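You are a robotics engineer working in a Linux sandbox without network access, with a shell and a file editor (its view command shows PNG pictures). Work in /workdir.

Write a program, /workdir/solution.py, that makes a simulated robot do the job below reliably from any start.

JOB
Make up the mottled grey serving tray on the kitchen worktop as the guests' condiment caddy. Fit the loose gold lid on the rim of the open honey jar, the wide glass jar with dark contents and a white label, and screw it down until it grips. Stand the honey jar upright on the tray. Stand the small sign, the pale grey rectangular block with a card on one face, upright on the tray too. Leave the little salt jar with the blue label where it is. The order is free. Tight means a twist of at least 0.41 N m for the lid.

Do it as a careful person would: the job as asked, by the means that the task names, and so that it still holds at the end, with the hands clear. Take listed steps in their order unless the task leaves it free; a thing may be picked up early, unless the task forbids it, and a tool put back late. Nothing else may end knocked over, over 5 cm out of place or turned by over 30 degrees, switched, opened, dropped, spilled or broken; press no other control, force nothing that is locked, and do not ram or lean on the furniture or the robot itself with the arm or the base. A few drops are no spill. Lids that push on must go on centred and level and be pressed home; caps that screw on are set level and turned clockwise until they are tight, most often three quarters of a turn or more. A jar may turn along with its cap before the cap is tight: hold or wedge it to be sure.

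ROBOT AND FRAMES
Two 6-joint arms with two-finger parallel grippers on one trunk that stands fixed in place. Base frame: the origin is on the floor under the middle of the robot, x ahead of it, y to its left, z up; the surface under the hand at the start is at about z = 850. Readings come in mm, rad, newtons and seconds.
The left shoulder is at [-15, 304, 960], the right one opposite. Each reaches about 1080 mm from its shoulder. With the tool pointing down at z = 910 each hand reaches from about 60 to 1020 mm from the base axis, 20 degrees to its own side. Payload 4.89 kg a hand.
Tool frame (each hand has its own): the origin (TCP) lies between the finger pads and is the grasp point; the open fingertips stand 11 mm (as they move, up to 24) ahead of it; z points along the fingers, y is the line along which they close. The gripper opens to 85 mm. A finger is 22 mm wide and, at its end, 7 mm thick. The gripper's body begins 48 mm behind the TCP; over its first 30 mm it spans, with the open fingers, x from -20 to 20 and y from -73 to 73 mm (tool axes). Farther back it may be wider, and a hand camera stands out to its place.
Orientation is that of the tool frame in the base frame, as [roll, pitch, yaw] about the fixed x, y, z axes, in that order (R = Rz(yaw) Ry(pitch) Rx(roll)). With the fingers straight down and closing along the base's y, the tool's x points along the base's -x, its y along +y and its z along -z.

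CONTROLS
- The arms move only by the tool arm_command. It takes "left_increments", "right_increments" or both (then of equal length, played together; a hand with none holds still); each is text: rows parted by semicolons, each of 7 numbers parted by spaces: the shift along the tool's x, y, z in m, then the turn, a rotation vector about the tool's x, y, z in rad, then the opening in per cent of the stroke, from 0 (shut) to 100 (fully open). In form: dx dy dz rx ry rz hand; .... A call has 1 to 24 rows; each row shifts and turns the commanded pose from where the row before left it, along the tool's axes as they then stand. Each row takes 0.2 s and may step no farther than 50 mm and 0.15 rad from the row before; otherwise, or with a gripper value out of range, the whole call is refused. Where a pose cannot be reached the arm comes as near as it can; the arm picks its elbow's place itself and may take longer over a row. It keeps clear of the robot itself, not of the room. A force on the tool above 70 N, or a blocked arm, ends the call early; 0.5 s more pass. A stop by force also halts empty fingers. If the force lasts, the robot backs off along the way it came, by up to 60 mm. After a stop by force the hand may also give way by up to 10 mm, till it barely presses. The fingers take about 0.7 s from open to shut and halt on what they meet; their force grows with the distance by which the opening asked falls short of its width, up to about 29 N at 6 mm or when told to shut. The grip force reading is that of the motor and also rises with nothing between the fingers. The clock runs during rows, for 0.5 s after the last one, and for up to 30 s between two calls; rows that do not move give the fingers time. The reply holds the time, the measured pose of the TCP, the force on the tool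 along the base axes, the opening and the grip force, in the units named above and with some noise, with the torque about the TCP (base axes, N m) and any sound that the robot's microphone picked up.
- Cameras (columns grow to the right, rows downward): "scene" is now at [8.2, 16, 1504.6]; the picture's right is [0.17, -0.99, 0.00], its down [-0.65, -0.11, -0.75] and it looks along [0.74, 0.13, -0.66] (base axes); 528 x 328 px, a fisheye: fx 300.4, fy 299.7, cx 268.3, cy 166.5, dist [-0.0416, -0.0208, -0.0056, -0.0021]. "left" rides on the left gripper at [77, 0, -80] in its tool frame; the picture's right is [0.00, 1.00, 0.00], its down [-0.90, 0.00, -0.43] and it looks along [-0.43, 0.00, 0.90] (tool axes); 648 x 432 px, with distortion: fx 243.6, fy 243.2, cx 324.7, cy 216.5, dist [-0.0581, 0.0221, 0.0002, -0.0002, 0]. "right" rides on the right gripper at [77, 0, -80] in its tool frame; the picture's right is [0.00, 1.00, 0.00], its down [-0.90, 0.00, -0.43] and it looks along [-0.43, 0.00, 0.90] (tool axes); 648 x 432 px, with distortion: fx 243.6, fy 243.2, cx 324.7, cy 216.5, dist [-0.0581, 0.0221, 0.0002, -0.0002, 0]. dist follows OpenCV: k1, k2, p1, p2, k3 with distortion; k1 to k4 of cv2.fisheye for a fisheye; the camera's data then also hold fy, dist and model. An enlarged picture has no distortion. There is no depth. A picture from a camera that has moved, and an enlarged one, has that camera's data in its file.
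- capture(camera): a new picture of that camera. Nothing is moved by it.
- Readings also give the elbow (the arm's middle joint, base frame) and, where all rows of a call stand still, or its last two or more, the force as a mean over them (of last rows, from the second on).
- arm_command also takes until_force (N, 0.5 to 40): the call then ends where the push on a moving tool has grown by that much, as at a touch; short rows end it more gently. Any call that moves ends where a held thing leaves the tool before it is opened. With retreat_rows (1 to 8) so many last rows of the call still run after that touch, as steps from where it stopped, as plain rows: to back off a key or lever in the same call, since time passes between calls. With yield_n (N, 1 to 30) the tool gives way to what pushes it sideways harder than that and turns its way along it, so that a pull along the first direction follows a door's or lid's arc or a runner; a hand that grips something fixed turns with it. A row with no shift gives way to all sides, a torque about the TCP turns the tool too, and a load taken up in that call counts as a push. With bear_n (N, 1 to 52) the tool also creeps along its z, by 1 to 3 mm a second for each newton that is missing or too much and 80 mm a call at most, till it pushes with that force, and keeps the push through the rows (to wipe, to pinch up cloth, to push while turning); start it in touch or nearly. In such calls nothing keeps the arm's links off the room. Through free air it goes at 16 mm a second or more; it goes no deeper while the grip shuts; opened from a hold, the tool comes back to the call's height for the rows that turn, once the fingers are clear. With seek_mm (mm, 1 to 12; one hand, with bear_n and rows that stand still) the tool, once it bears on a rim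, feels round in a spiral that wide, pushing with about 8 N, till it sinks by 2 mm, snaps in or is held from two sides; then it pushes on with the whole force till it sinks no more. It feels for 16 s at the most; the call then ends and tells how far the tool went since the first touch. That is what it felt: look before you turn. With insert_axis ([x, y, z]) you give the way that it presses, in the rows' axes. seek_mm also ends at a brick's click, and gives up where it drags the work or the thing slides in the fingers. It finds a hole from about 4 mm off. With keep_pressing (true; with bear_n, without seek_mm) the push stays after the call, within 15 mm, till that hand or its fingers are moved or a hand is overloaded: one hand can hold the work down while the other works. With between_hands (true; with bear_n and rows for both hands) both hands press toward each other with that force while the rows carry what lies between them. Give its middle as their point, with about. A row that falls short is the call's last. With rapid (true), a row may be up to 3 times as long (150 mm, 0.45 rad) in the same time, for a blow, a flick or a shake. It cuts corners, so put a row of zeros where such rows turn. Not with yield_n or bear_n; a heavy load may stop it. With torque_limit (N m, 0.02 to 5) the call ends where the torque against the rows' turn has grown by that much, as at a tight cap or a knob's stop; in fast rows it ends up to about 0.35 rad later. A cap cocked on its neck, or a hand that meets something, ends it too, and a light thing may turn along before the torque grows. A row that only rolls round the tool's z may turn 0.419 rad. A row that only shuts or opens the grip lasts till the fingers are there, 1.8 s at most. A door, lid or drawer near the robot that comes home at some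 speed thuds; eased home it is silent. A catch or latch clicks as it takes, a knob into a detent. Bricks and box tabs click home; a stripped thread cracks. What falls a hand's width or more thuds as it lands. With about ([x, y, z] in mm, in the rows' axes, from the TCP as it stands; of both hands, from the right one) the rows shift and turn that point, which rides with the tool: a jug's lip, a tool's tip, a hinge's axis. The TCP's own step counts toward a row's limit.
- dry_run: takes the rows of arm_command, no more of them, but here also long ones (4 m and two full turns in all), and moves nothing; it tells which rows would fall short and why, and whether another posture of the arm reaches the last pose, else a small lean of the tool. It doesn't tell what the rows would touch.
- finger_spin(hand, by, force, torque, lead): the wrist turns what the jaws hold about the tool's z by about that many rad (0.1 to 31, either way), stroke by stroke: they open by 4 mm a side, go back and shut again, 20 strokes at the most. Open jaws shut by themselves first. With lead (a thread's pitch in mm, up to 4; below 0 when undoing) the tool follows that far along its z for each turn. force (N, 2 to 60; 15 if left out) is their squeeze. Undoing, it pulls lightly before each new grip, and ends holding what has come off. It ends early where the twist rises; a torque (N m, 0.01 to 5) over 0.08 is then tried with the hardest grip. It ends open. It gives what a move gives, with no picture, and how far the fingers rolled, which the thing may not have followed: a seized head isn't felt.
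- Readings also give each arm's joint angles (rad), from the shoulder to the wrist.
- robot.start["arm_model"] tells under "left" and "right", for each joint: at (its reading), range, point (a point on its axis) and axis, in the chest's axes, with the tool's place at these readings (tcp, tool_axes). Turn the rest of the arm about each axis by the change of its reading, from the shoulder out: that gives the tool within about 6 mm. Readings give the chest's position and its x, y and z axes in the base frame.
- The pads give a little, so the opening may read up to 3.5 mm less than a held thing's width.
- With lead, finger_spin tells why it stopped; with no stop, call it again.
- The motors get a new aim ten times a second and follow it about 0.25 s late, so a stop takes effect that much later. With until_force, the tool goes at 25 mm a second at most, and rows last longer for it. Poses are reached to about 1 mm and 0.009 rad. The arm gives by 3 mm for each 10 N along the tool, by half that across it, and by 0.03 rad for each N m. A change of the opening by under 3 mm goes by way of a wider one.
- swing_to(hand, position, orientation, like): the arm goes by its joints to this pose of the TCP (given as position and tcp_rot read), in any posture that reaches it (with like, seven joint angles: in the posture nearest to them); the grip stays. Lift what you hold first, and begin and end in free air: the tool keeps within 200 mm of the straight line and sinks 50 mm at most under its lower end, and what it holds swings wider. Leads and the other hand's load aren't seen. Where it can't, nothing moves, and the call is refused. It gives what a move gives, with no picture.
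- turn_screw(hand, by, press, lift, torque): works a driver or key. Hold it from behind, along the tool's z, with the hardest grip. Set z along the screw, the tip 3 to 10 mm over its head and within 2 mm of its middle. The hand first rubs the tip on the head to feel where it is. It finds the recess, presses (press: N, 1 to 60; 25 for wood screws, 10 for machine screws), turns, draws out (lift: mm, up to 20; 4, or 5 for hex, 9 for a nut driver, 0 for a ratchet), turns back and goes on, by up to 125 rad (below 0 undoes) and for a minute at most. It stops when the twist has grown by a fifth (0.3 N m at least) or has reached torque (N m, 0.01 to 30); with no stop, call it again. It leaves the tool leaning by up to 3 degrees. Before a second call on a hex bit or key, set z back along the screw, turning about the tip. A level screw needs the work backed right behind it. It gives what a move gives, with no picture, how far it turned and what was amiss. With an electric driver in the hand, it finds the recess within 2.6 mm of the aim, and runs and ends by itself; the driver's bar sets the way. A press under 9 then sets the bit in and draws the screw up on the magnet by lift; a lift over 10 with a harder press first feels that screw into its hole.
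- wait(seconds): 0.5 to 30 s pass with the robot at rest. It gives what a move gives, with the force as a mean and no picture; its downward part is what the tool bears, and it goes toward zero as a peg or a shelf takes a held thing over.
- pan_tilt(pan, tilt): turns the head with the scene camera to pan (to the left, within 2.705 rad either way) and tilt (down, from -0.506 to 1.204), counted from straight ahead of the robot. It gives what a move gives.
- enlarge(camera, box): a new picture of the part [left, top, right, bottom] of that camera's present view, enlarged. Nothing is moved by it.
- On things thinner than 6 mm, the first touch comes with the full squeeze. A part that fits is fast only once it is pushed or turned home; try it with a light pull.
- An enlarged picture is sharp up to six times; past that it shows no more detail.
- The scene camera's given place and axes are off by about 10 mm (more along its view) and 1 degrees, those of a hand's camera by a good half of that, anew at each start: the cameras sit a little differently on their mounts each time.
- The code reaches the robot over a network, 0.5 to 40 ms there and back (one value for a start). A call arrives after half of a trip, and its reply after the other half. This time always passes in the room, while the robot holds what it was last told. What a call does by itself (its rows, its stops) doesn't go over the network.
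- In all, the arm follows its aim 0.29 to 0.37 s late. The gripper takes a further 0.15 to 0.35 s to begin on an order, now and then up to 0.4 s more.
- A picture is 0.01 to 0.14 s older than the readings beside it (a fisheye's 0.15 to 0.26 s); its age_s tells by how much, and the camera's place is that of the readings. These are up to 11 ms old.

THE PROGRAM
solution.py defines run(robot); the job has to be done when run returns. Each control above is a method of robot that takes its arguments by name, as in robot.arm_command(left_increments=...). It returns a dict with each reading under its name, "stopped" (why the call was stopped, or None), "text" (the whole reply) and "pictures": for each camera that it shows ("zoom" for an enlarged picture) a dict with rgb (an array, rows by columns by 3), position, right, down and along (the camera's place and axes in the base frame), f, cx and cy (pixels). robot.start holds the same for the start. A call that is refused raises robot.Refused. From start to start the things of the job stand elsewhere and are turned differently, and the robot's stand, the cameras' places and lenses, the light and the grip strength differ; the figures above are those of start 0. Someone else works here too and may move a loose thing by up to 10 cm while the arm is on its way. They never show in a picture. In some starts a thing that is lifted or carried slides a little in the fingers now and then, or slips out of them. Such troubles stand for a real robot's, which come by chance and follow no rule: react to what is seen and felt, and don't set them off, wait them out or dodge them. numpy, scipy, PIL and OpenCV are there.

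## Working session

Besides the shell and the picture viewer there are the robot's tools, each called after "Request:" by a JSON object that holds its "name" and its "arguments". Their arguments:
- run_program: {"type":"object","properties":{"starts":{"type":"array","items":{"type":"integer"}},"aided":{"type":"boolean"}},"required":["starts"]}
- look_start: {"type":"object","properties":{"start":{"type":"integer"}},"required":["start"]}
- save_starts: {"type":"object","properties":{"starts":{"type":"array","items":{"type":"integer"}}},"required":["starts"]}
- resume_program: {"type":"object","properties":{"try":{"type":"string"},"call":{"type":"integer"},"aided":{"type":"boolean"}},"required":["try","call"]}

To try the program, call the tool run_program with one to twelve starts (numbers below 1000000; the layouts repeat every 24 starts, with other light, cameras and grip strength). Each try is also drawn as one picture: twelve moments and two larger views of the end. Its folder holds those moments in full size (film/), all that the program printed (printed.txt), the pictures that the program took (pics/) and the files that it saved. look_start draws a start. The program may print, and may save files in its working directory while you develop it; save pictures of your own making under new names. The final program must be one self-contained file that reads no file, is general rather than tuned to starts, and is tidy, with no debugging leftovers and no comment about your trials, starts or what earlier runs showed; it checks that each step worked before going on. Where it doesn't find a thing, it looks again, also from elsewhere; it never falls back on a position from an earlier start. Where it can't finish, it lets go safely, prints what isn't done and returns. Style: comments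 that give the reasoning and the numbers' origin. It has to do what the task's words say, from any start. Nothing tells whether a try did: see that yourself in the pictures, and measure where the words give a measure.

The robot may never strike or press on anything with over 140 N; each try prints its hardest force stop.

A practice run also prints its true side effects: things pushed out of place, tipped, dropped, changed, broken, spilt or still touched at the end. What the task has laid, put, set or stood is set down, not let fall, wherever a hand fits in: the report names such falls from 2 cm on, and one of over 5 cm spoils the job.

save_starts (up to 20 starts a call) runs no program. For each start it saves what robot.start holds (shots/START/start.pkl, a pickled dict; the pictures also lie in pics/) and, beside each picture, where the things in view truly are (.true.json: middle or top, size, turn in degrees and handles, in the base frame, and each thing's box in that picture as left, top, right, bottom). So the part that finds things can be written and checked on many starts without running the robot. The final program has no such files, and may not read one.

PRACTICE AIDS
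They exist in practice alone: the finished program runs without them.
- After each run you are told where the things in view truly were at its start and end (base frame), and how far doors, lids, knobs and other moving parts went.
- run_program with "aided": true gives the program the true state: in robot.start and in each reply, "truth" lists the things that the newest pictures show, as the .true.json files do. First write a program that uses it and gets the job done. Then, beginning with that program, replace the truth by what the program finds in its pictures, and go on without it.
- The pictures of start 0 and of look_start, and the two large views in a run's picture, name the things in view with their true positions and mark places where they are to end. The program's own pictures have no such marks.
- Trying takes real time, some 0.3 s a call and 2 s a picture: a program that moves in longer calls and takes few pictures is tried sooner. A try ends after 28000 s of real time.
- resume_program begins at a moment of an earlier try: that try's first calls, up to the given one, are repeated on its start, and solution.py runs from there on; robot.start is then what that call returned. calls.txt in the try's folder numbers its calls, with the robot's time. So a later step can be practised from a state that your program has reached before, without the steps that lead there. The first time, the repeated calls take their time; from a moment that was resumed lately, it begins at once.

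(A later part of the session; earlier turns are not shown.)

```bash
cd /workdir && cat src/c_motion.py
```

```text
# Paces, in mm and rad to a row of 0.2 s. SLOW is the most at which a touch can end a move.
FAST, GENTLE, SLOW, CREEP = (40.0, 0.13), (18.0, 0.08), (5.0, 0.04), (2.0, 0.02)
STILL = [[0.0] * 6]


@dataclass
class Balls:
    """An arm as an obstacle."""
    places: np.ndarray
    radii: np.ndarray

    def distance(self, points):
        """Distance of points from the nearest ball; far ones are only known to be far."""
        flat = points.reshape(-1, 3)
        outside = np.maximum(np.maximum(flat.min(0) - self.places, self.places - flat.max(0)), 0)
        least = np.full(points.shape[:-1], 150.0)
        near = np.linalg.norm(outside, axis=1) - self.radii < 150
        for place, radius in zip(self.places[near], self.radii[near]):
            least = np.minimum(least, np.linalg.norm(points - place, axis=-1) - radius)
        return least


@dataclass
class Kitchen:
    """The surroundings as an obstacle.

    Wall cupboards hang 470 mm above the worktop, from 955 mm from the robot's axis on. The
    tap stands from 875 mm on, 600 mm or more to the right of the work area's middle.
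    """
    middle: np.ndarray      # of the work area

    def distance(self, points):
        out = np.linalg.norm(points[..., :2], axis=-1)
        leftward = points @ level(bearing(self.middle) + np.pi / 2)
        return np.minimum(np.maximum(955 - out, WORKTOP + 470 - points[..., 2]),
                          np.maximum(875 - out, leftward + 600))


class Link:
    """The robot's controls, with the newest readings at hand."""

    def __init__(self, robot):
        self.robot = robot
        self.readings = robot.start

    def call(self, control, **arguments):
        try:
            reply = getattr(self.robot, control)(**arguments)
        except self.robot.Refused as refusal:
            raise Setback(f"{control} was refused: {refusal}") from refusal
        if "time_s" in reply:
            self.readings = reply
        return reply


class Arm:
    """Moves one arm and checks poses for it."""

    def __init__(self, link, side):
        self.link, self.side = link, side
        self.kinematics = Kinematics(link.robot.start, side)
        self.opening = STROKE       # the gap that the fingers were last told
        # At rest the hand hangs 440 mm from the arm's base, 28 degrees outward: there
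        # neither hand nor elbow stands between the head camera and the worktop.
        outward = -self.kinematics.mirror * np.radians(28)
        x, y, _ = self.kinematics.base + 440 * level(outward)
        self.rest = np.array([x, y, HIGH + 20, outward + np.pi, 0.0])
        self.resting = self.body(self.rest, STROKE)
        # The wrist flips in the free air straight ahead of the arm's base. Flipped, the hand
        # points 50 degrees inward, away from the tap.
        centre = self.kinematics.base + [400, 0, 200]
        self.flipping = {False: np.array([*centre[:2], HIGH + 70, self.rest[3], 0.0]),
                         True: backed(np.array([*centre, self.kinematics.mirror * np.radians(50), 1.3]), -HAND)}

    def reading(self, name):
        return np.array(self.link.readings[f"{self.side}_{name}"], float)

    @property
    def axes(self):
        return Rotation.from_euler("xyz", self.reading("tcp_rot")).as_matrix()

    @property
    def pose(self):
        axes = self.axes
        return np.array([*self.reading("position"), np.arctan2(axes[0, 1], -axes[1, 1]),
                         np.arctan2(axes[2, 0], -axes[2, 2])])

    @property
    def flipped(self):
        return bool(self.reading("joint angles")[5] < 0)

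    @property
    def gap(self):
        return float(self.reading("finger_gap"))

    def holds(self, width):
        """Whether the shut fingers are on something that wide; the pads give by up to 3.5 mm."""
        return -5.0 < self.gap - width < 3.5

    def balls(self, poses, hand, flipped=None):
        """Joint angles, spare reach, and the places and radii of the hand's and arm's balls."""
        flipped = self.flipped if flipped is None else flipped
        joints, spare, (places, radii) = self.kinematics.solve(poses, flipped)
        carried = poses[..., None, :3] + hand[:, :3] @ np.swapaxes(tool_axes(poses), -1, -2)
        return joints, spare, np.concatenate([carried, places], -2), np.r_[hand[:, 3], radii]

    def body(self, pose=None, gap=None):
        """The arm as an obstacle, by default as it stands."""
        hand = hand_balls(self.gap if gap is None else gap)
        return Balls(*self.balls(self.pose if pose is None else pose, hand)[2:])

    def room(self, poses, obstacles, hand, flipped=None):
        """The least gap to anything at each pose; below zero where the pose is out of reach.

        The fingers may come near the worktop. Balls without a radius are the outline of a
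        carried thing, which may touch both worktop and tray.
        """
        flipped = self.flipped if flipped is None else flipped
        room = np.full(len(poses), -1.0)
        reached = self.kinematics.solve(poses, flipped)[1] > 0
        if reached.any():
            _, _, places, radii = self.balls(poses[reached], hand, flipped)
            carried = np.where(radii == 0, np.inf, 0)
            gaps = places[..., 2] - radii - WORKTOP + carried
            gaps[:, :FINGER_BALLS] += ROOMY
            for obstacle in obstacles:
                exempt = carried if getattr(obstacle, "kind", None) == "tray" else 0
                gaps = np.minimum(gaps, obstacle.distance(places) - radii + exempt)
            room[reached] = gaps.min(-1)
        return room

    def strain(self, stages, obstacles, hand, flipped=None):
        """A cost for each of many choices that take the hand through several poses.

        It is 0 for a roomy choice, about 1 for a tight one and infinite for an impossible one.
        """
        cost = np.zeros(len(stages[0]))
        for poses in stages:
            left = np.isfinite(cost)
            joints, spare, _ = self.kinematics.solve(poses[left], self.flipped if flipped is None else flipped)
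            room = self.room(poses[left], obstacles, hand, flipped)
            tight = (1.5 * ramp(room, ROOMY, 0) ** 2 + 0.5 * ramp(spare, 25, 0)
                     + 0.5 * ramp(np.abs(joints[:, 6]), 2.6, 3.0))
            cost[left] = np.where(room >= CLEAR, np.maximum(cost[left], tight), np.inf)
        return cost

    def roll(self, poses):
        """The last joint's angle at the poses; it grows as a hand that points down turns clockwise."""
        return self.kinematics.mirror * self.kinematics.solve(poses, self.flipped)[0][..., 6]

    def unwound(self, poses, flipped=None):
        """The poses with whole turns added to their headings so that the last joint stays in range."""
        poses = np.array(poses, float)
        joints = self.kinematics.solve(poses, self.flipped if flipped is None else flipped)[0]
        expected = self.kinematics.mirror * (joints[:, 0] - joints[:, 6])
        expected += poses[0, 3] - expected[0]
        poses[:, 3] = expected + wrap(poses[:, 3] - expected)
        return poses

    def way_cost(self, poses, obstacles, hand, flipped=None):
        """A cost for the straight lines through the poses; infinite unless they are clear and in reach."""
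        flipped = self.flipped if flipped is None else flipped
        path = through(*self.unwound(poses, flipped))
        joints, spare, _ = self.kinematics.solve(path, flipped)
        # The first few poses are where the hand is anyway; no joint may jump round its end.
        if (spare[3:] <= 0).any() or np.abs(np.diff(joints, axis=0)).max() > 0.5:
            return np.inf
        room = self.room(path, obstacles, hand, flipped)
        # A hand that stands tight already may still leave, as long as it comes no closer.
        if room.min() < min(CLEAR, room[0]) - 1.0:
            return np.inf
        return (0.02 + 0.3 * ramp(room, ROOMY, 0) ** 2).sum()

    def passes(self, *arguments, **options):
        return np.isfinite(self.way_cost(*arguments, **options))

    def move(self, *poses, pace=FAST, **options):
        """Goes through the poses, easing in and out of each. Returns why it stopped, if it did."""
        stops = self.unwound([self.pose, *poses])
        position, axes = stops[0, :3], self.axes
        for a, b in zip(stops, stops[1:]):
            even = max(np.linalg.norm(b[:3] - a[:3]) / pace[0], np.linalg.norm(b[3:] - a[3:]) / pace[1])
            # The first and last rows are half as long as the others.
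            steps = np.r_[0.5, np.ones(int(np.ceil(max(even - 1, 0)))), 0.5]
            rows = []
            for pose in a + np.outer(np.cumsum(steps) / steps.sum(), b - a):
                following = tool_axes(pose)
                rows.append([*(axes.T @ (pose[:3] - position) / 1000),
                             *Rotation.from_matrix(axes.T @ following).as_rotvec()])
                position, axes = pose[:3], following
            stopped = self.play(rows, **options)
            if stopped:
                return stopped
        return None

    def play(self, rows, **options):
        """Sends rows of shifts and turns, 24 to a call. Returns why it stopped, if it did."""
        percent = 100 * self.opening / STROKE
        lines = [" ".join(f"{value:.6f}" for value in (*row, percent)) for row in rows]
        for first in range(0, len(lines), 24):
            increments = {f"{self.side}_increments": "; ".join(lines[first:first + 24])}
            stopped = self.link.call("arm_command", **increments, **options)["stopped"]
            if stopped:
                return stopped
        return None

    def go(self, *poses, pace=FAST, within=None, **options):
        """Moves, and insists on arriving; with within (mm), corrects what is left over."""
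        for _ in range(3):
            stopped = self.move(*poses, pace=pace, **options)
            miss = np.linalg.norm(self.pose[:3] - poses[-1][:3])
            if stopped or miss > 12:
                raise Setback(f"the {self.side} hand stopped {miss:.0f} mm short: {stopped}")
            if within is None or miss < within:
                return
            poses = poses[-1:]

    def spin(self, angle, **options):
        """Turns the tool about its own axis; clockwise, seen from above, for a hand that points down."""
        rows = int(abs(angle) / 0.27) + 1
        return self.play([[0, 0, 0, 0, 0, angle / rows]] * rows, **options)

    def twist(self):
        """The twist on the tool about the upright. One reading is good to 0.02 N m, so four are taken."""
        return np.mean([self.link.call("wait", seconds=0.5)[f"{self.side}_moment"][2] for _ in range(4)])

    def load(self):
        """The weight that the tool bears, good to 0.1 N."""
        return -self.link.call("wait", seconds=2.0)[f"{self.side}_mean force"][2]

    def fingers(self, gap):
        self.opening = float(np.clip(gap, 0, STROKE))
        self.play(STILL)

    def travel(self, goal, obstacles, hand=None, pace=FAST):
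        """Goes to a pose over the top of the things, by way of the arm's easy middle if need be."""
        hand = hand_balls(self.opening) if hand is None else hand
        here = self.pose
        if np.linalg.norm(here[:3] - goal[:3]) < 1 and np.abs(wrap(here[3:] - goal[3:])).max() < 0.01:
            return
        inner = [[self.drawn_in(pose, by) for by in (0, 80, 200)] for pose in (here, goal)]
        ways = [[goal]] if min(here[2], goal[2]) >= HIGH - 55 or np.linalg.norm(here[:2] - goal[:2]) < 30 else []
        ways += [[a, b, goal] for a in inner[0] for b in inner[1]]
        ways += [[a, self.flipping[self.flipped], b, goal] for a, b in zip(*inner)]
        ways = [[pose for last, pose in zip([here, *way], way) if np.abs(pose - last).max() > 0.001] for way in ways]
        costs = [self.way_cost([here, *way], obstacles, hand) + 0.2 * len(way) for way in ways]
        if not np.isfinite(min(costs)):
            raise Setback(f"no clear way for the {self.side} hand")
        self.go(*ways[np.argmin(costs)], pace=pace)

    def drawn_in(self, pose, by):
        """The pose raised over the things and drawn toward the arm's base."""
        return shifted(raised(pose), -by * level(bearing(pose[:3] - self.kinematics.base)))

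    def flip(self, flipped, obstacles):
        """Puts the wrist into one of its two postures."""
        if self.flipped == flipped:
            return
        self.travel(self.flipping[self.flipped], obstacles)
        pose = self.flipping[flipped]
        if self.room(pose[None], obstacles, hand_balls(STROKE), flipped)[0] < 2 * ROOMY:
            raise Setback(f"no room for the {self.side} wrist to flip")
        self.link.call("swing_to", hand=self.side, position=pose[:3].tolist(),
                       orientation=Rotation.from_matrix(tool_axes(pose)).as_euler("xyz").tolist(),
                       like=self.kinematics.solve(pose, flipped)[0].tolist())
        if self.flipped != flipped or np.linalg.norm(self.pose[:3] - pose[:3]) > 12:
            raise Setback(f"the {self.side} wrist did not change its posture")
```

```bash
cd /workdir && cat src/g_job.py
```

```text
# ---------------------------------------------------------------------------- the job

TOUCH = 5.0             # a push that ends a careful move; the force readings are good to 1 N
NUDGE = 2.0             # ends a carry
LEG = 30.0              # the light tray gives way to less, so the carried weight is checked this often
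PRESS = 9.0             # keeps the lid on its thread
THREAD_SINK = 1.5       # the thread draws the lid down by 2.8 mm; half of that shows that it has caught
TWIST_AIM, TWIST_LEAST = 0.56, 0.47     # tight is 0.41; the thread's drag takes 0.05
SEAL_STIFFNESS = 3.0    # N m a rad at the most, once the lid bears on the rim
TRIES = 8               # setbacks after which a step is given up


class Job:
    def __init__(self, robot):
        self.link = Link(robot)
        self.arms = [Arm(self.link, side) for side in ("left", "right")]
        self.eyes = Eyes(self.link, self.arms)
        self.chart = self.eyes.chart
        self.planner = Planner(self.chart, self.arms)
        self.searches = 0           # views since the finds last proved right: a false one is not repeated
        self.calibrated = set()     # the arms whose camera's error has been measured
        self.stood = {}             # where each thing stood first: there is worktop between these
        self.refuge = None          # the last pose under which the held thing could be stood
        self.threaded = self.tight = False

    # ------------------------------------------------------------------------ getting about

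    def obstacles(self, arm, *but):
        return self.chart.obstacles(*but) + [self.planner.other(arm).body()]

    def hand(self, arm):
        grip = self.eyes.grip
        return grip.laden() if grip and grip.arm is arm else hand_balls(STROKE)

    def rest(self, arm):
        if np.linalg.norm(arm.pose[:3] - arm.rest[:3]) > 10:
            arm.flip(False, self.obstacles(arm))
            arm.travel(arm.rest, self.obstacles(arm))

    def travel(self, arm, pose):
        """Takes one hand to a pose, with the other one out of its way."""
        self.rest(self.planner.other(arm))
        arm.travel(pose, self.obstacles(arm), self.hand(arm), GENTLE if self.eyes.grip else FAST)

    def leave(self, arm, opening=STROKE):
        """Opens a hand and draws it back along its fingers."""
        arm.fingers(opening)
        here = arm.pose
        for away in (backed(here, APPROACH), raised(here)):
            if here[2] < HIGH - 50 and arm.kinematics.solve(away, arm.flipped)[1] > -SPARE_REACH / 2:
                # A thing that has just slipped out may still end a move, so there is a second.
                if arm.move(away, pace=GENTLE):
                    arm.move(away, pace=GENTLE)
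                break
        if opening < STROKE:
            arm.fingers(STROKE)

    # ------------------------------------------------------------------------ looking

    def look(self, arm, kind):
        """Looks with a hand's camera at a thing. Where that is dazzled, the head has to show it."""
        view = self.eyes.view(arm.side)
        if not (kind in self.eyes.follow(view) or kind in self.eyes.seen_close
                and kind in self.eyes.follow(self.eyes.head_view(self.chart[kind].foot))):
            self.chart.known.discard(kind)
            raise Setback(f"the {kind} is not where it was expected")
        return view

    def hand_view(self, point):
        """The nearer hand's view of a point."""
        arm = self.planner.nearest_first(point)[0]
        pose = self.planner.vantage(arm, point, 300.0)
        if pose is not None:
            self.travel(arm, pose)
        return self.eyes.view(arm.side)

    def survey(self):
        """Finds what is not on the chart, first with the head and then with the hands."""
        for arm in self.arms:
            self.rest(arm)
        for pan in (0.0, 0.9, -0.9, 1.8, -1.8):
            if "tray" not in self.chart.known:
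                self.eyes.discover(self.eyes.head_view(900 * level(pan) + WORKTOP * UP, box=None), ["tray"])
        middle, ahead = self.chart.middle, bearing(self.chart["tray"].foot)
        views = [partial(self.eyes.head_view, np.hypot(*middle[:2]) * level(ahead + aside) + (WORKTOP + 40) * UP)
                 for aside in (0.0, 0.4, -0.4)]
        views += [partial(self.hand_view, middle + away * level(ahead + aside))
                  for aside, away in ((0, -70), (0, 130), (1.5, 230), (-1.5, 230))]
        for _ in views:
            if self.eyes.missing():
                self.searches += 1
                view = views[(self.searches - 1) % len(views)]()
                self.eyes.follow(view)
                self.eyes.discover(view, self.eyes.missing())

    def close_in(self):
        """The head may misplace a thing by 60 mm, so each is also seen by a hand."""
        if "jar" in self.chart.known:
            self.calibrate(self.planner.nearest_first(self.chart["jar"].foot)[0])
        for kind in [thing.kind for thing in self.chart.things()]:
            thing = self.chart[kind]
            if thing.error > 12 or kind not in self.eyes.seen_close:
                arm = self.planner.nearest_first(thing.foot)[0]
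                pose = self.planner.vantage(arm, thing.outline.mean(0), 300.0 if kind == "tray" else 200.0)
                if pose is not None:
                    self.travel(arm, pose)
                    self.look(arm, kind)
            self.stood.setdefault(kind, self.chart[kind].foot)
        self.searches = 0

    def rings(self, kind):
        """The middle of the rings that a round thing shows from above."""
        height = {"lid": 13.0, "jar": 86.0, "shut jar": 99.0}[self.eyes.model(kind)]
        return self.chart[kind].foot + height * UP

    def pinpoint(self, arm, kind, roll):
        """Measures a round thing from straight above, with the wrist near the given roll."""
        for _ in range(4):
            poses, costs = self.planner.overheads(arm, self.rings(kind), self.hand(arm))
            if not np.isfinite(costs).any():
                raise NoPlan(f"the {self.eyes.model(kind)} cannot be seen from above")
            self.travel(arm, poses[np.argmin(costs + np.abs(arm.roll(poses) - roll))])
            view = self.look(arm, kind)
            thing, middle = self.chart[kind], self.rings(kind)
            # From 7 mm aside, rings 10 mm higher or lower would look 0.4 mm off.
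            if np.linalg.norm((view.eye - middle)[:2]) < 7:
                self.chart.add(view, view.centre(thing, middle[2]), middle[2] - thing.z, 0.25)
                return self.chart[kind]
        raise Setback(f"the {kind} does not hold still")

    def calibrate(self, arm):
        """Measures a hand camera's error, by pinpointing one thing from opposite sides."""
        for kind in ("jar", "lid"):
            if arm in self.calibrated or kind not in self.chart.known:
                continue
            poses, costs = self.planner.overheads(arm, self.rings(kind), self.hand(arm))
            rolls = arm.roll(poses)
            apart = np.abs(rolls[:, None] - rolls)
            total = costs[:, None] + costs + np.abs(apart - np.pi) + 0.2 * np.abs(rolls - arm.roll(arm.pose))[:, None]
            if total.min() < 2.5:
                for k in np.unravel_index(total.argmin(), total.shape):
                    self.pinpoint(arm, kind, rolls[k])
                self.calibrated.add(arm)

    # ------------------------------------------------------------------------ handling

    def close_on(self, arm, pose, width, approach=APPROACH):
        """Comes in along the fingers and shuts them on something that wide."""
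        arm.go(backed(pose, approach), pace=GENTLE, within=1.5)
        if arm.move(pose, pace=SLOW, until_force=TOUCH):
            raise Setback(f"the {arm.side} hand met something on its way in")
        if np.linalg.norm(arm.pose[:3] - pose[:3]) > 0.8:
            arm.go(pose, pace=CREEP)
        arm.fingers(0)
        if not arm.holds(width):
            raise Setback(f"the {arm.side} fingers shut to {arm.gap:.0f} mm, not {width:.0f}")

    def take(self, grip, thing, pose, approach=APPROACH):
        self.eyes.seen_close.discard(grip.kind)
        self.close_on(grip.arm, pose, grip.width, approach)
        # The fingers centre the thing between them; along the pads it stays where it stood.
        self.refuge = grip.arm.pose
        offset = self.refuge[:3] - thing.foot
        self.eyes.grip = replace(grip, height=offset[2], ahead=offset @ level(self.refuge[3]))
        self.chart.known.discard(grip.kind)

    def check_grip(self):
        grip = self.eyes.grip
        if not grip.arm.holds(grip.width):
            raise Setback(f"the {grip.kind} has slipped out of the fingers")

    def over_flat(self):
        """Whether the held thing could be stood right where it is."""
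        return self.planner.margin(self.eyes.grip.held().outline) > 8

    def convey(self, way, idle):
        """Carries the held thing along a way in short legs, feeling for its weight after each."""
        grip, arm = self.eyes.grip, self.eyes.grip.arm
        arm.go(way[0], pace=GENTLE)
        for a, b in zip(way, way[1:]):
            for pose in np.linspace(a, b, int(np.linalg.norm(b[:3] - a[:3]) / LEG) + 2)[1:]:
                # So light a push may be the sensor's noise; what is in the way stops the hand twice.
                for _ in range(2):
                    stopped = arm.move(pose, pace=SLOW, until_force=NUDGE)
                    self.check_grip()
                    if not stopped:
                        break
                if stopped or np.linalg.norm(arm.pose[:3] - pose[:3]) > 8:
                    raise Setback(f"the {grip.kind} was held up on its way")
                if grip.kind in WEIGHT and arm.load() - idle < WEIGHT[grip.kind] / 2:
                    raise Setback(f"the {grip.kind} has sunk in the fingers")
                if self.over_flat():
                    self.refuge = arm.pose

    def touch_down(self):
        """Lowers the held thing until it stands. It may hang lower than it was gripped."""
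        grip, arm = self.eyes.grip, self.eyes.grip.arm
        for height, pace in ((WORKTOP + LIFT, SLOW), (WORKTOP - 8, CREEP)):
            drop = grip.held().z - height
            if drop > 3 and arm.move(shifted(arm.pose, -drop * UP), pace=pace, until_force=TOUCH):
                return
        raise Setback(f"nothing took the weight of the {grip.kind}")

    def let_go(self):
        grip, self.eyes.grip = self.eyes.grip, None
        if grip.kind != "lid":      # the lid may lie on the jar, so it is searched for anew
            self.chart.place(grip.held(), 4.0)
        self.leave(grip.arm, grip.letting_go())

    def reach_for(self, kind, plan):
        """Brings a hand before a thing, and plans anew for what it sees there. plan(grip) gives a Carry."""
        carry = plan(None)
        for _ in range(4):
            arm, before = carry.grip.arm, carry.pick
            if kind == "jar":       # it leaves only 7 mm to each open finger
                self.calibrate(arm)
            self.travel(arm, backed(before, APPROACH))
            self.look(arm, kind)
            try:
                carry = plan(carry.grip)
            except NoPlan:
                carry = plan(None)
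            if carry.grip.arm is arm and np.linalg.norm(carry.pick[:3] - before[:3]) < 12 \
                    and np.abs(wrap(carry.pick[3:] - before[3:])).max() < 0.15:
                return carry
        raise Setback(f"the {kind} does not hold still")

    def carry(self, kind, goal):
        """Stands a thing at a goal. goal() is asked anew after each look, as things may be moved."""
        carry = self.reach_for(kind, lambda grip: self.planner.carry(kind, goal(), grip))
        grip, arm = carry.grip, carry.grip.arm
        idle = arm.load()
        self.take(grip, self.chart[kind], carry.pick)
        for _ in range(3):
            self.convey(carry.way, idle)
            self.eyes.follow(self.eyes.view(arm.side))
            self.eyes.follow(self.eyes.head_view(carry.down[:3]))
            self.check_grip()
            standing = grip.thing(carry.down)
            if (self.planner.margin(standing.outline) > TRAY_RIM - 6 and self.chart.ground(standing) == round(standing.z)
                    and arm.passes([arm.pose, carry.down], self.obstacles(arm), grip.laden())):
                break
            carry = self.planner.carry(kind, goal(), grip, arm.pose)
        else:
            raise Setback(f"the place for the {kind} does not stay free")
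        self.touch_down()
        self.let_go()
        self.look(arm, kind)

    def shift(self, kind, suits):
        """Stands a thing somewhere else on the worktop, where a step can be done."""
        self.carry(kind, lambda: Goal(self.planner.worktop_feet(list(self.stood.values())), suits))

    # ------------------------------------------------------------------------ the steps

    def on_tray(self, kind):
        """Whether a thing stands on the tray's floor, clear of its wall."""
        return ({kind, "tray"} <= self.chart.known and kind in self.eyes.seen_close
                and self.chart["tray"].beyond_edge(self.chart[kind].outline).max() < -12)

    def stand_on_tray(self, kind):
        other = "jar" if kind == "sign" else "sign"
        later = None if self.on_tray(other) else other
        try:
            self.planner.carry(kind, self.planner.on_tray(kind, later))
        except NoPlan:
            # No one grip reaches both the thing and the tray, so it is gripped anew on the way.
            self.shift(kind, self.planner.staging(kind))
        else:
            self.carry(kind, lambda: self.planner.on_tray(kind, later))

    def fit_lid(self):
        """Sets the lid on the jar and runs it down its thread with one hand."""
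        def capper(jar):
            arm = self.planner.nearest_first(jar.foot)[0]
            return arm if self.planner.seat(arm, jar) is not None else None

        arm = capper(self.chart["jar"])
        if arm is None:
            return self.shift("jar", lambda jar: capper(jar) and self.planner.hold(jar, 0.8))
        self.calibrate(arm)
        jar = self.pinpoint(arm, "jar", WOUND_BACK)
        seat = self.planner.seat(arm, jar)
        if seat is None:
            raise Setback("the jar is out of reach now")
        grip, beside = grips(arm, "lid")[0], self.planner.beside(arm, jar, list(self.stood.values()))
        if self.eyes.lid_on:    # it lies there loose after a setback
            refuges, costs = self.planner.set_downs(grip, beside.feet, self.obstacles(arm))
            self.travel(arm, backed(seat, LID_APPROACH))
            self.take(grip, replace(jar, z=jar.z + LID_SEATED), seat, LID_APPROACH)
            self.eyes.lid_on, self.refuge = False, refuges[costs.argmin()] if len(costs) else self.refuge
        else:
            self.pick_lid(grip)
            seat = self.bring_lid(jar, seat[3:4], beside)
        self.screw_on(self.seat_lid(jar, seat))
        self.chart.place(replace(self.eyes.grip.held(), kind="jar"), 2.0)
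        self.eyes.grip = None
        self.eyes.lid_on = self.threaded = True
        self.leave(arm)

    def pick_lid(self, grip):
        arm = grip.arm
        for _ in range(3):
            lid = self.pinpoint(arm, "lid", WOUND_BACK)
            poses, costs = self.planner.picks(grip, lid, self.planner.obstacles(arm, "lid"), LID_APPROACH)
            if not np.isfinite(costs).any():
                raise NoPlan("no room for the fingers beside the lid")
            # The wrist is best wound back already, ready to turn the lid.
            pick = poses[np.argmin(costs + 0.3 * np.abs(arm.roll(poses) - WOUND_BACK))]
            self.travel(arm, backed(pick, LID_APPROACH))
            self.look(arm, "lid")
            if np.linalg.norm(self.chart["lid"].foot - lid.foot) < 1.5:
                return self.take(grip, lid, pick, LID_APPROACH)
        raise Setback("the lid does not hold still")

    def bring_lid(self, jar, heading, beside):
        """Carries the held lid over the jar, and returns the hand's pose for a lid on its thread.

        A lid that falls from a height may roll off the worktop, so it rises only next to the jar.
        """
        grip, arm = self.eyes.grip, self.eyes.grip.arm
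        self.convey(self.planner.carry("lid", beside, grip, arm.pose).way, idle=0.0)
        self.eyes.follow(self.eyes.head_view(jar.foot))
        seat = grip.poses(jar.foot + LID_SEATED * UP, heading)[0]
        above = shifted(seat, 22 * UP)      # 14 mm over the rim, as the lid may have slid down
        way = [raised(arm.pose, above[2]), above]
        if (np.linalg.norm(self.chart["jar"].foot - jar.foot) > 2
                or not arm.passes([arm.pose, *way], self.obstacles(arm), grip.laden())):
            raise Setback("things have been moved since the lid was taken")
        self.check_grip()
        arm.go(*way, within=0.8)
        self.check_grip()
        return seat

    def seat_lid(self, jar, seat):
        """Lowers the lid onto the neck. Returns the seat's pose, allowing for how the lid sits in the fingers."""
        grip, arm = self.eyes.grip, self.eyes.grip.arm
        rise = self.eyes.lid_in_fingers()
        if abs(rise) > 3:
            grip.height -= rise
            seat = shifted(seat, -rise * UP)
        lowest = jar.z + JAR_SHOULDER + tip_reach(grip.width)
        stopped = arm.move(raised(shifted(seat, -6 * UP), lowest), pace=CREEP, until_force=3.0)
        self.check_grip()
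        if seat[2] < lowest + 4:
            # The fingers cannot go deep enough. They let the lid down the last bit, to grip it anew.
            arm.play(STILL * 4, bear_n=PRESS)
            self.let_go()
            raise Setback("the lid has slid up in the fingers")
        if not stopped:
            raise Setback("the lid has not met the jar")
        return seat

    def screw_on(self, seat):
        """Turns the lid under a light press; the thread has to draw it down."""
        arm = self.eyes.grip.arm
        arm.play(STILL * 4, bear_n=PRESS)
        if arm.pose[2] > seat[2] + 2.5:     # the lid rests on the rim
            arm.play(STILL * 4, bear_n=PRESS, seek_mm=4)
        seated = arm.pose
        # The free jar centres itself under the lid, and turns along once the lid is home.
        arm.spin(RUN_DOWN, bear_n=PRESS, torque_limit=0.3)
        self.check_grip()
        if seated[2] - arm.pose[2] < THREAD_SINK:
            # Turning back frees a lid that has gone on askew. Lifted, it might still take the jar along.
            arm.spin(arm.roll(seated) - arm.roll(arm.pose), bear_n=PRESS)
            self.let_go()
            raise Setback("the lid does not catch on the jar")

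    def tighten(self):
        """Holds the jar with one hand and turns the lid tight with the other."""
        hold = self.planner.hold(self.chart["jar"])
        if hold is None:
            return self.shift("jar", lambda jar: self.planner.hold(jar, 0.8))
        turner, holder = hold.turner, hold.holder
        self.calibrate(turner)
        for _ in range(3):
            jar = self.pinpoint(turner, "jar", turner.roll(hold.stroke[0]))
            hold = self.planner.hold(jar)
            if hold is None or hold.turner is not turner:
                raise Setback("the jar cannot be held where it stands now")
            self.travel(turner, backed(hold.stroke[0], LID_APPROACH))
            self.look(turner, "jar")
            if np.linalg.norm(self.chart["jar"].foot - jar.foot) < 2:
                break
        else:
            raise Setback("the jar does not hold still")
        idle = turner.twist()
        # The lid is gripped first, so that the jar stays put while the holder comes.
        self.close_on(turner, hold.stroke[0], SIZE["lid"][0], LID_APPROACH)
        holder.flip(True, self.obstacles(holder))
        holder.travel(backed(hold.pose, APPROACH), self.obstacles(holder))
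        self.eyes.follow(self.eyes.view(holder.side))
        if not holder.passes([holder.pose, hold.pose], self.obstacles(holder, "jar"), self.hand(holder)):
            raise Setback("something stands in the holding hand's way")
        self.close_on(holder, hold.pose, SIZE["jar"][0])
        twist = self.wring(hold, idle)
        self.threaded, self.tight = twist > 0.2, twist >= TWIST_LEAST
        for arm in (turner, holder):
            self.leave(arm)
            self.rest(arm)
        if not self.tight:
            raise Setback(f"the lid took only {twist:.2f} N m")

    def wring(self, hold, idle):
        """Turns the lid in small steps and returns the greatest twist that it bore.

        The twist is read at rest after each step, since a stop by torque comes too late
        for so stiff a seal, and unloads the arm before it can be read.
        """
        turner, twist, most, turned, in_vain = hold.turner, 0.0, 0.0, 0.0, 0.0
        # After 0.5 rad without a gain, the lid is sliding in the fingers.
        while twist < TWIST_AIM and in_vain < 0.5 and turned < RUN_DOWN + 1:
            if wrap(turner.pose[3] - hold.stroke[1, 3]) < 0:
                turner.fingers(SIZE["lid"][0] + 12)
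                turner.go(hold.stroke[0], pace=GENTLE, within=1.0)
                turner.fingers(0)
            step = np.clip((TWIST_AIM + 0.03 - twist) / SEAL_STIFFNESS, 0.03, 0.09)
            turner.spin(step)
            if not (turner.holds(SIZE["lid"][0]) and hold.holder.holds(SIZE["jar"][0])):
                raise Setback("a hand lost its grip while tightening")
            twist = turner.twist() - idle
            in_vain = in_vain + step if 0.2 < most and twist < most + 0.01 else 0.0
            most, turned = max(most, twist), turned + step
        return most

    # ------------------------------------------------------------------------ the whole

    def undone(self):
        """What is left to do, in the order wanted: with the sign away, the holding hand has more room."""
        steps = {"the sign is not on the tray": (not self.on_tray("sign"), lambda: self.stand_on_tray("sign")),
                 "the lid is not on the jar": (not self.threaded, self.fit_lid),
                 "the lid is not tight": (not self.tight, self.threaded and self.tighten),
                 "the jar is not on the tray": (not self.on_tray("jar"), lambda: self.stand_on_tray("jar"))}
        return {words: step for words, (is_open, step) in steps.items() if is_open}

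    def turn_back(self):
        """Takes a held thing back to the last flat place, unless it is over one."""
        grip, arm = self.eyes.grip, self.eyes.grip.arm
        if not self.over_flat() or grip.held().z > WORKTOP + 2 * LIFT:
            clear = shifted(arm.pose, LIFT * UP)
            arm.go(clear, raised(self.refuge, clear[2]), pace=GENTLE)

    def make_safe(self):
        """Empties the hands and takes both away; one that is hemmed in tries again after the other."""
        grip, steps = self.eyes.grip, []
        if grip and grip.arm.gap < 5:
            # What has fallen may stand right beside the fingers, so they stay shut until they are clear.
            self.eyes.grip = None
            steps = [partial(self.leave, grip.arm, 0.0)]
        elif grip:
            steps = [self.turn_back, self.touch_down, self.let_go]
        arms = sorted(self.arms, key=lambda arm: arm.flipped)
        for step in steps + [partial(step, arm) for step in (self.leave, self.rest, self.rest) for arm in arms]:
            try:
                step()
            except Setback as setback:
                print(f"Setback: {setback}.")

    def last_look(self):
        for arm in self.arms:
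            self.rest(arm)
        self.eyes.follow(self.eyes.head_view(self.chart["tray"].foot))


def run(robot):
    job = Job(robot)
    setbacks, fewest = Counter(), len(job.undone())
    for _ in range(6 * TRIES):
        steps = job.undone()
        choices = [words for words, step in steps.items() if step and setbacks[words] < TRIES]
        if not choices:
            break
        words = choices[0]
        try:
            if job.eyes.missing():
                job.survey()
            job.close_in()
            steps[words]()
            if len(job.undone()) < fewest:
                fewest = len(job.undone())
                setbacks.clear()    # with one more thing out of the way, what has failed may work
            if not job.undone():
                job.last_look()
        except Setback as setback:
            print(f"Setback: {setback}.")
            setbacks[words] += 1
            job.make_safe()
    job.make_safe()
    print("Not done: " + "; ".join(job.undone()) + "." if job.undone() else "Done.")
```

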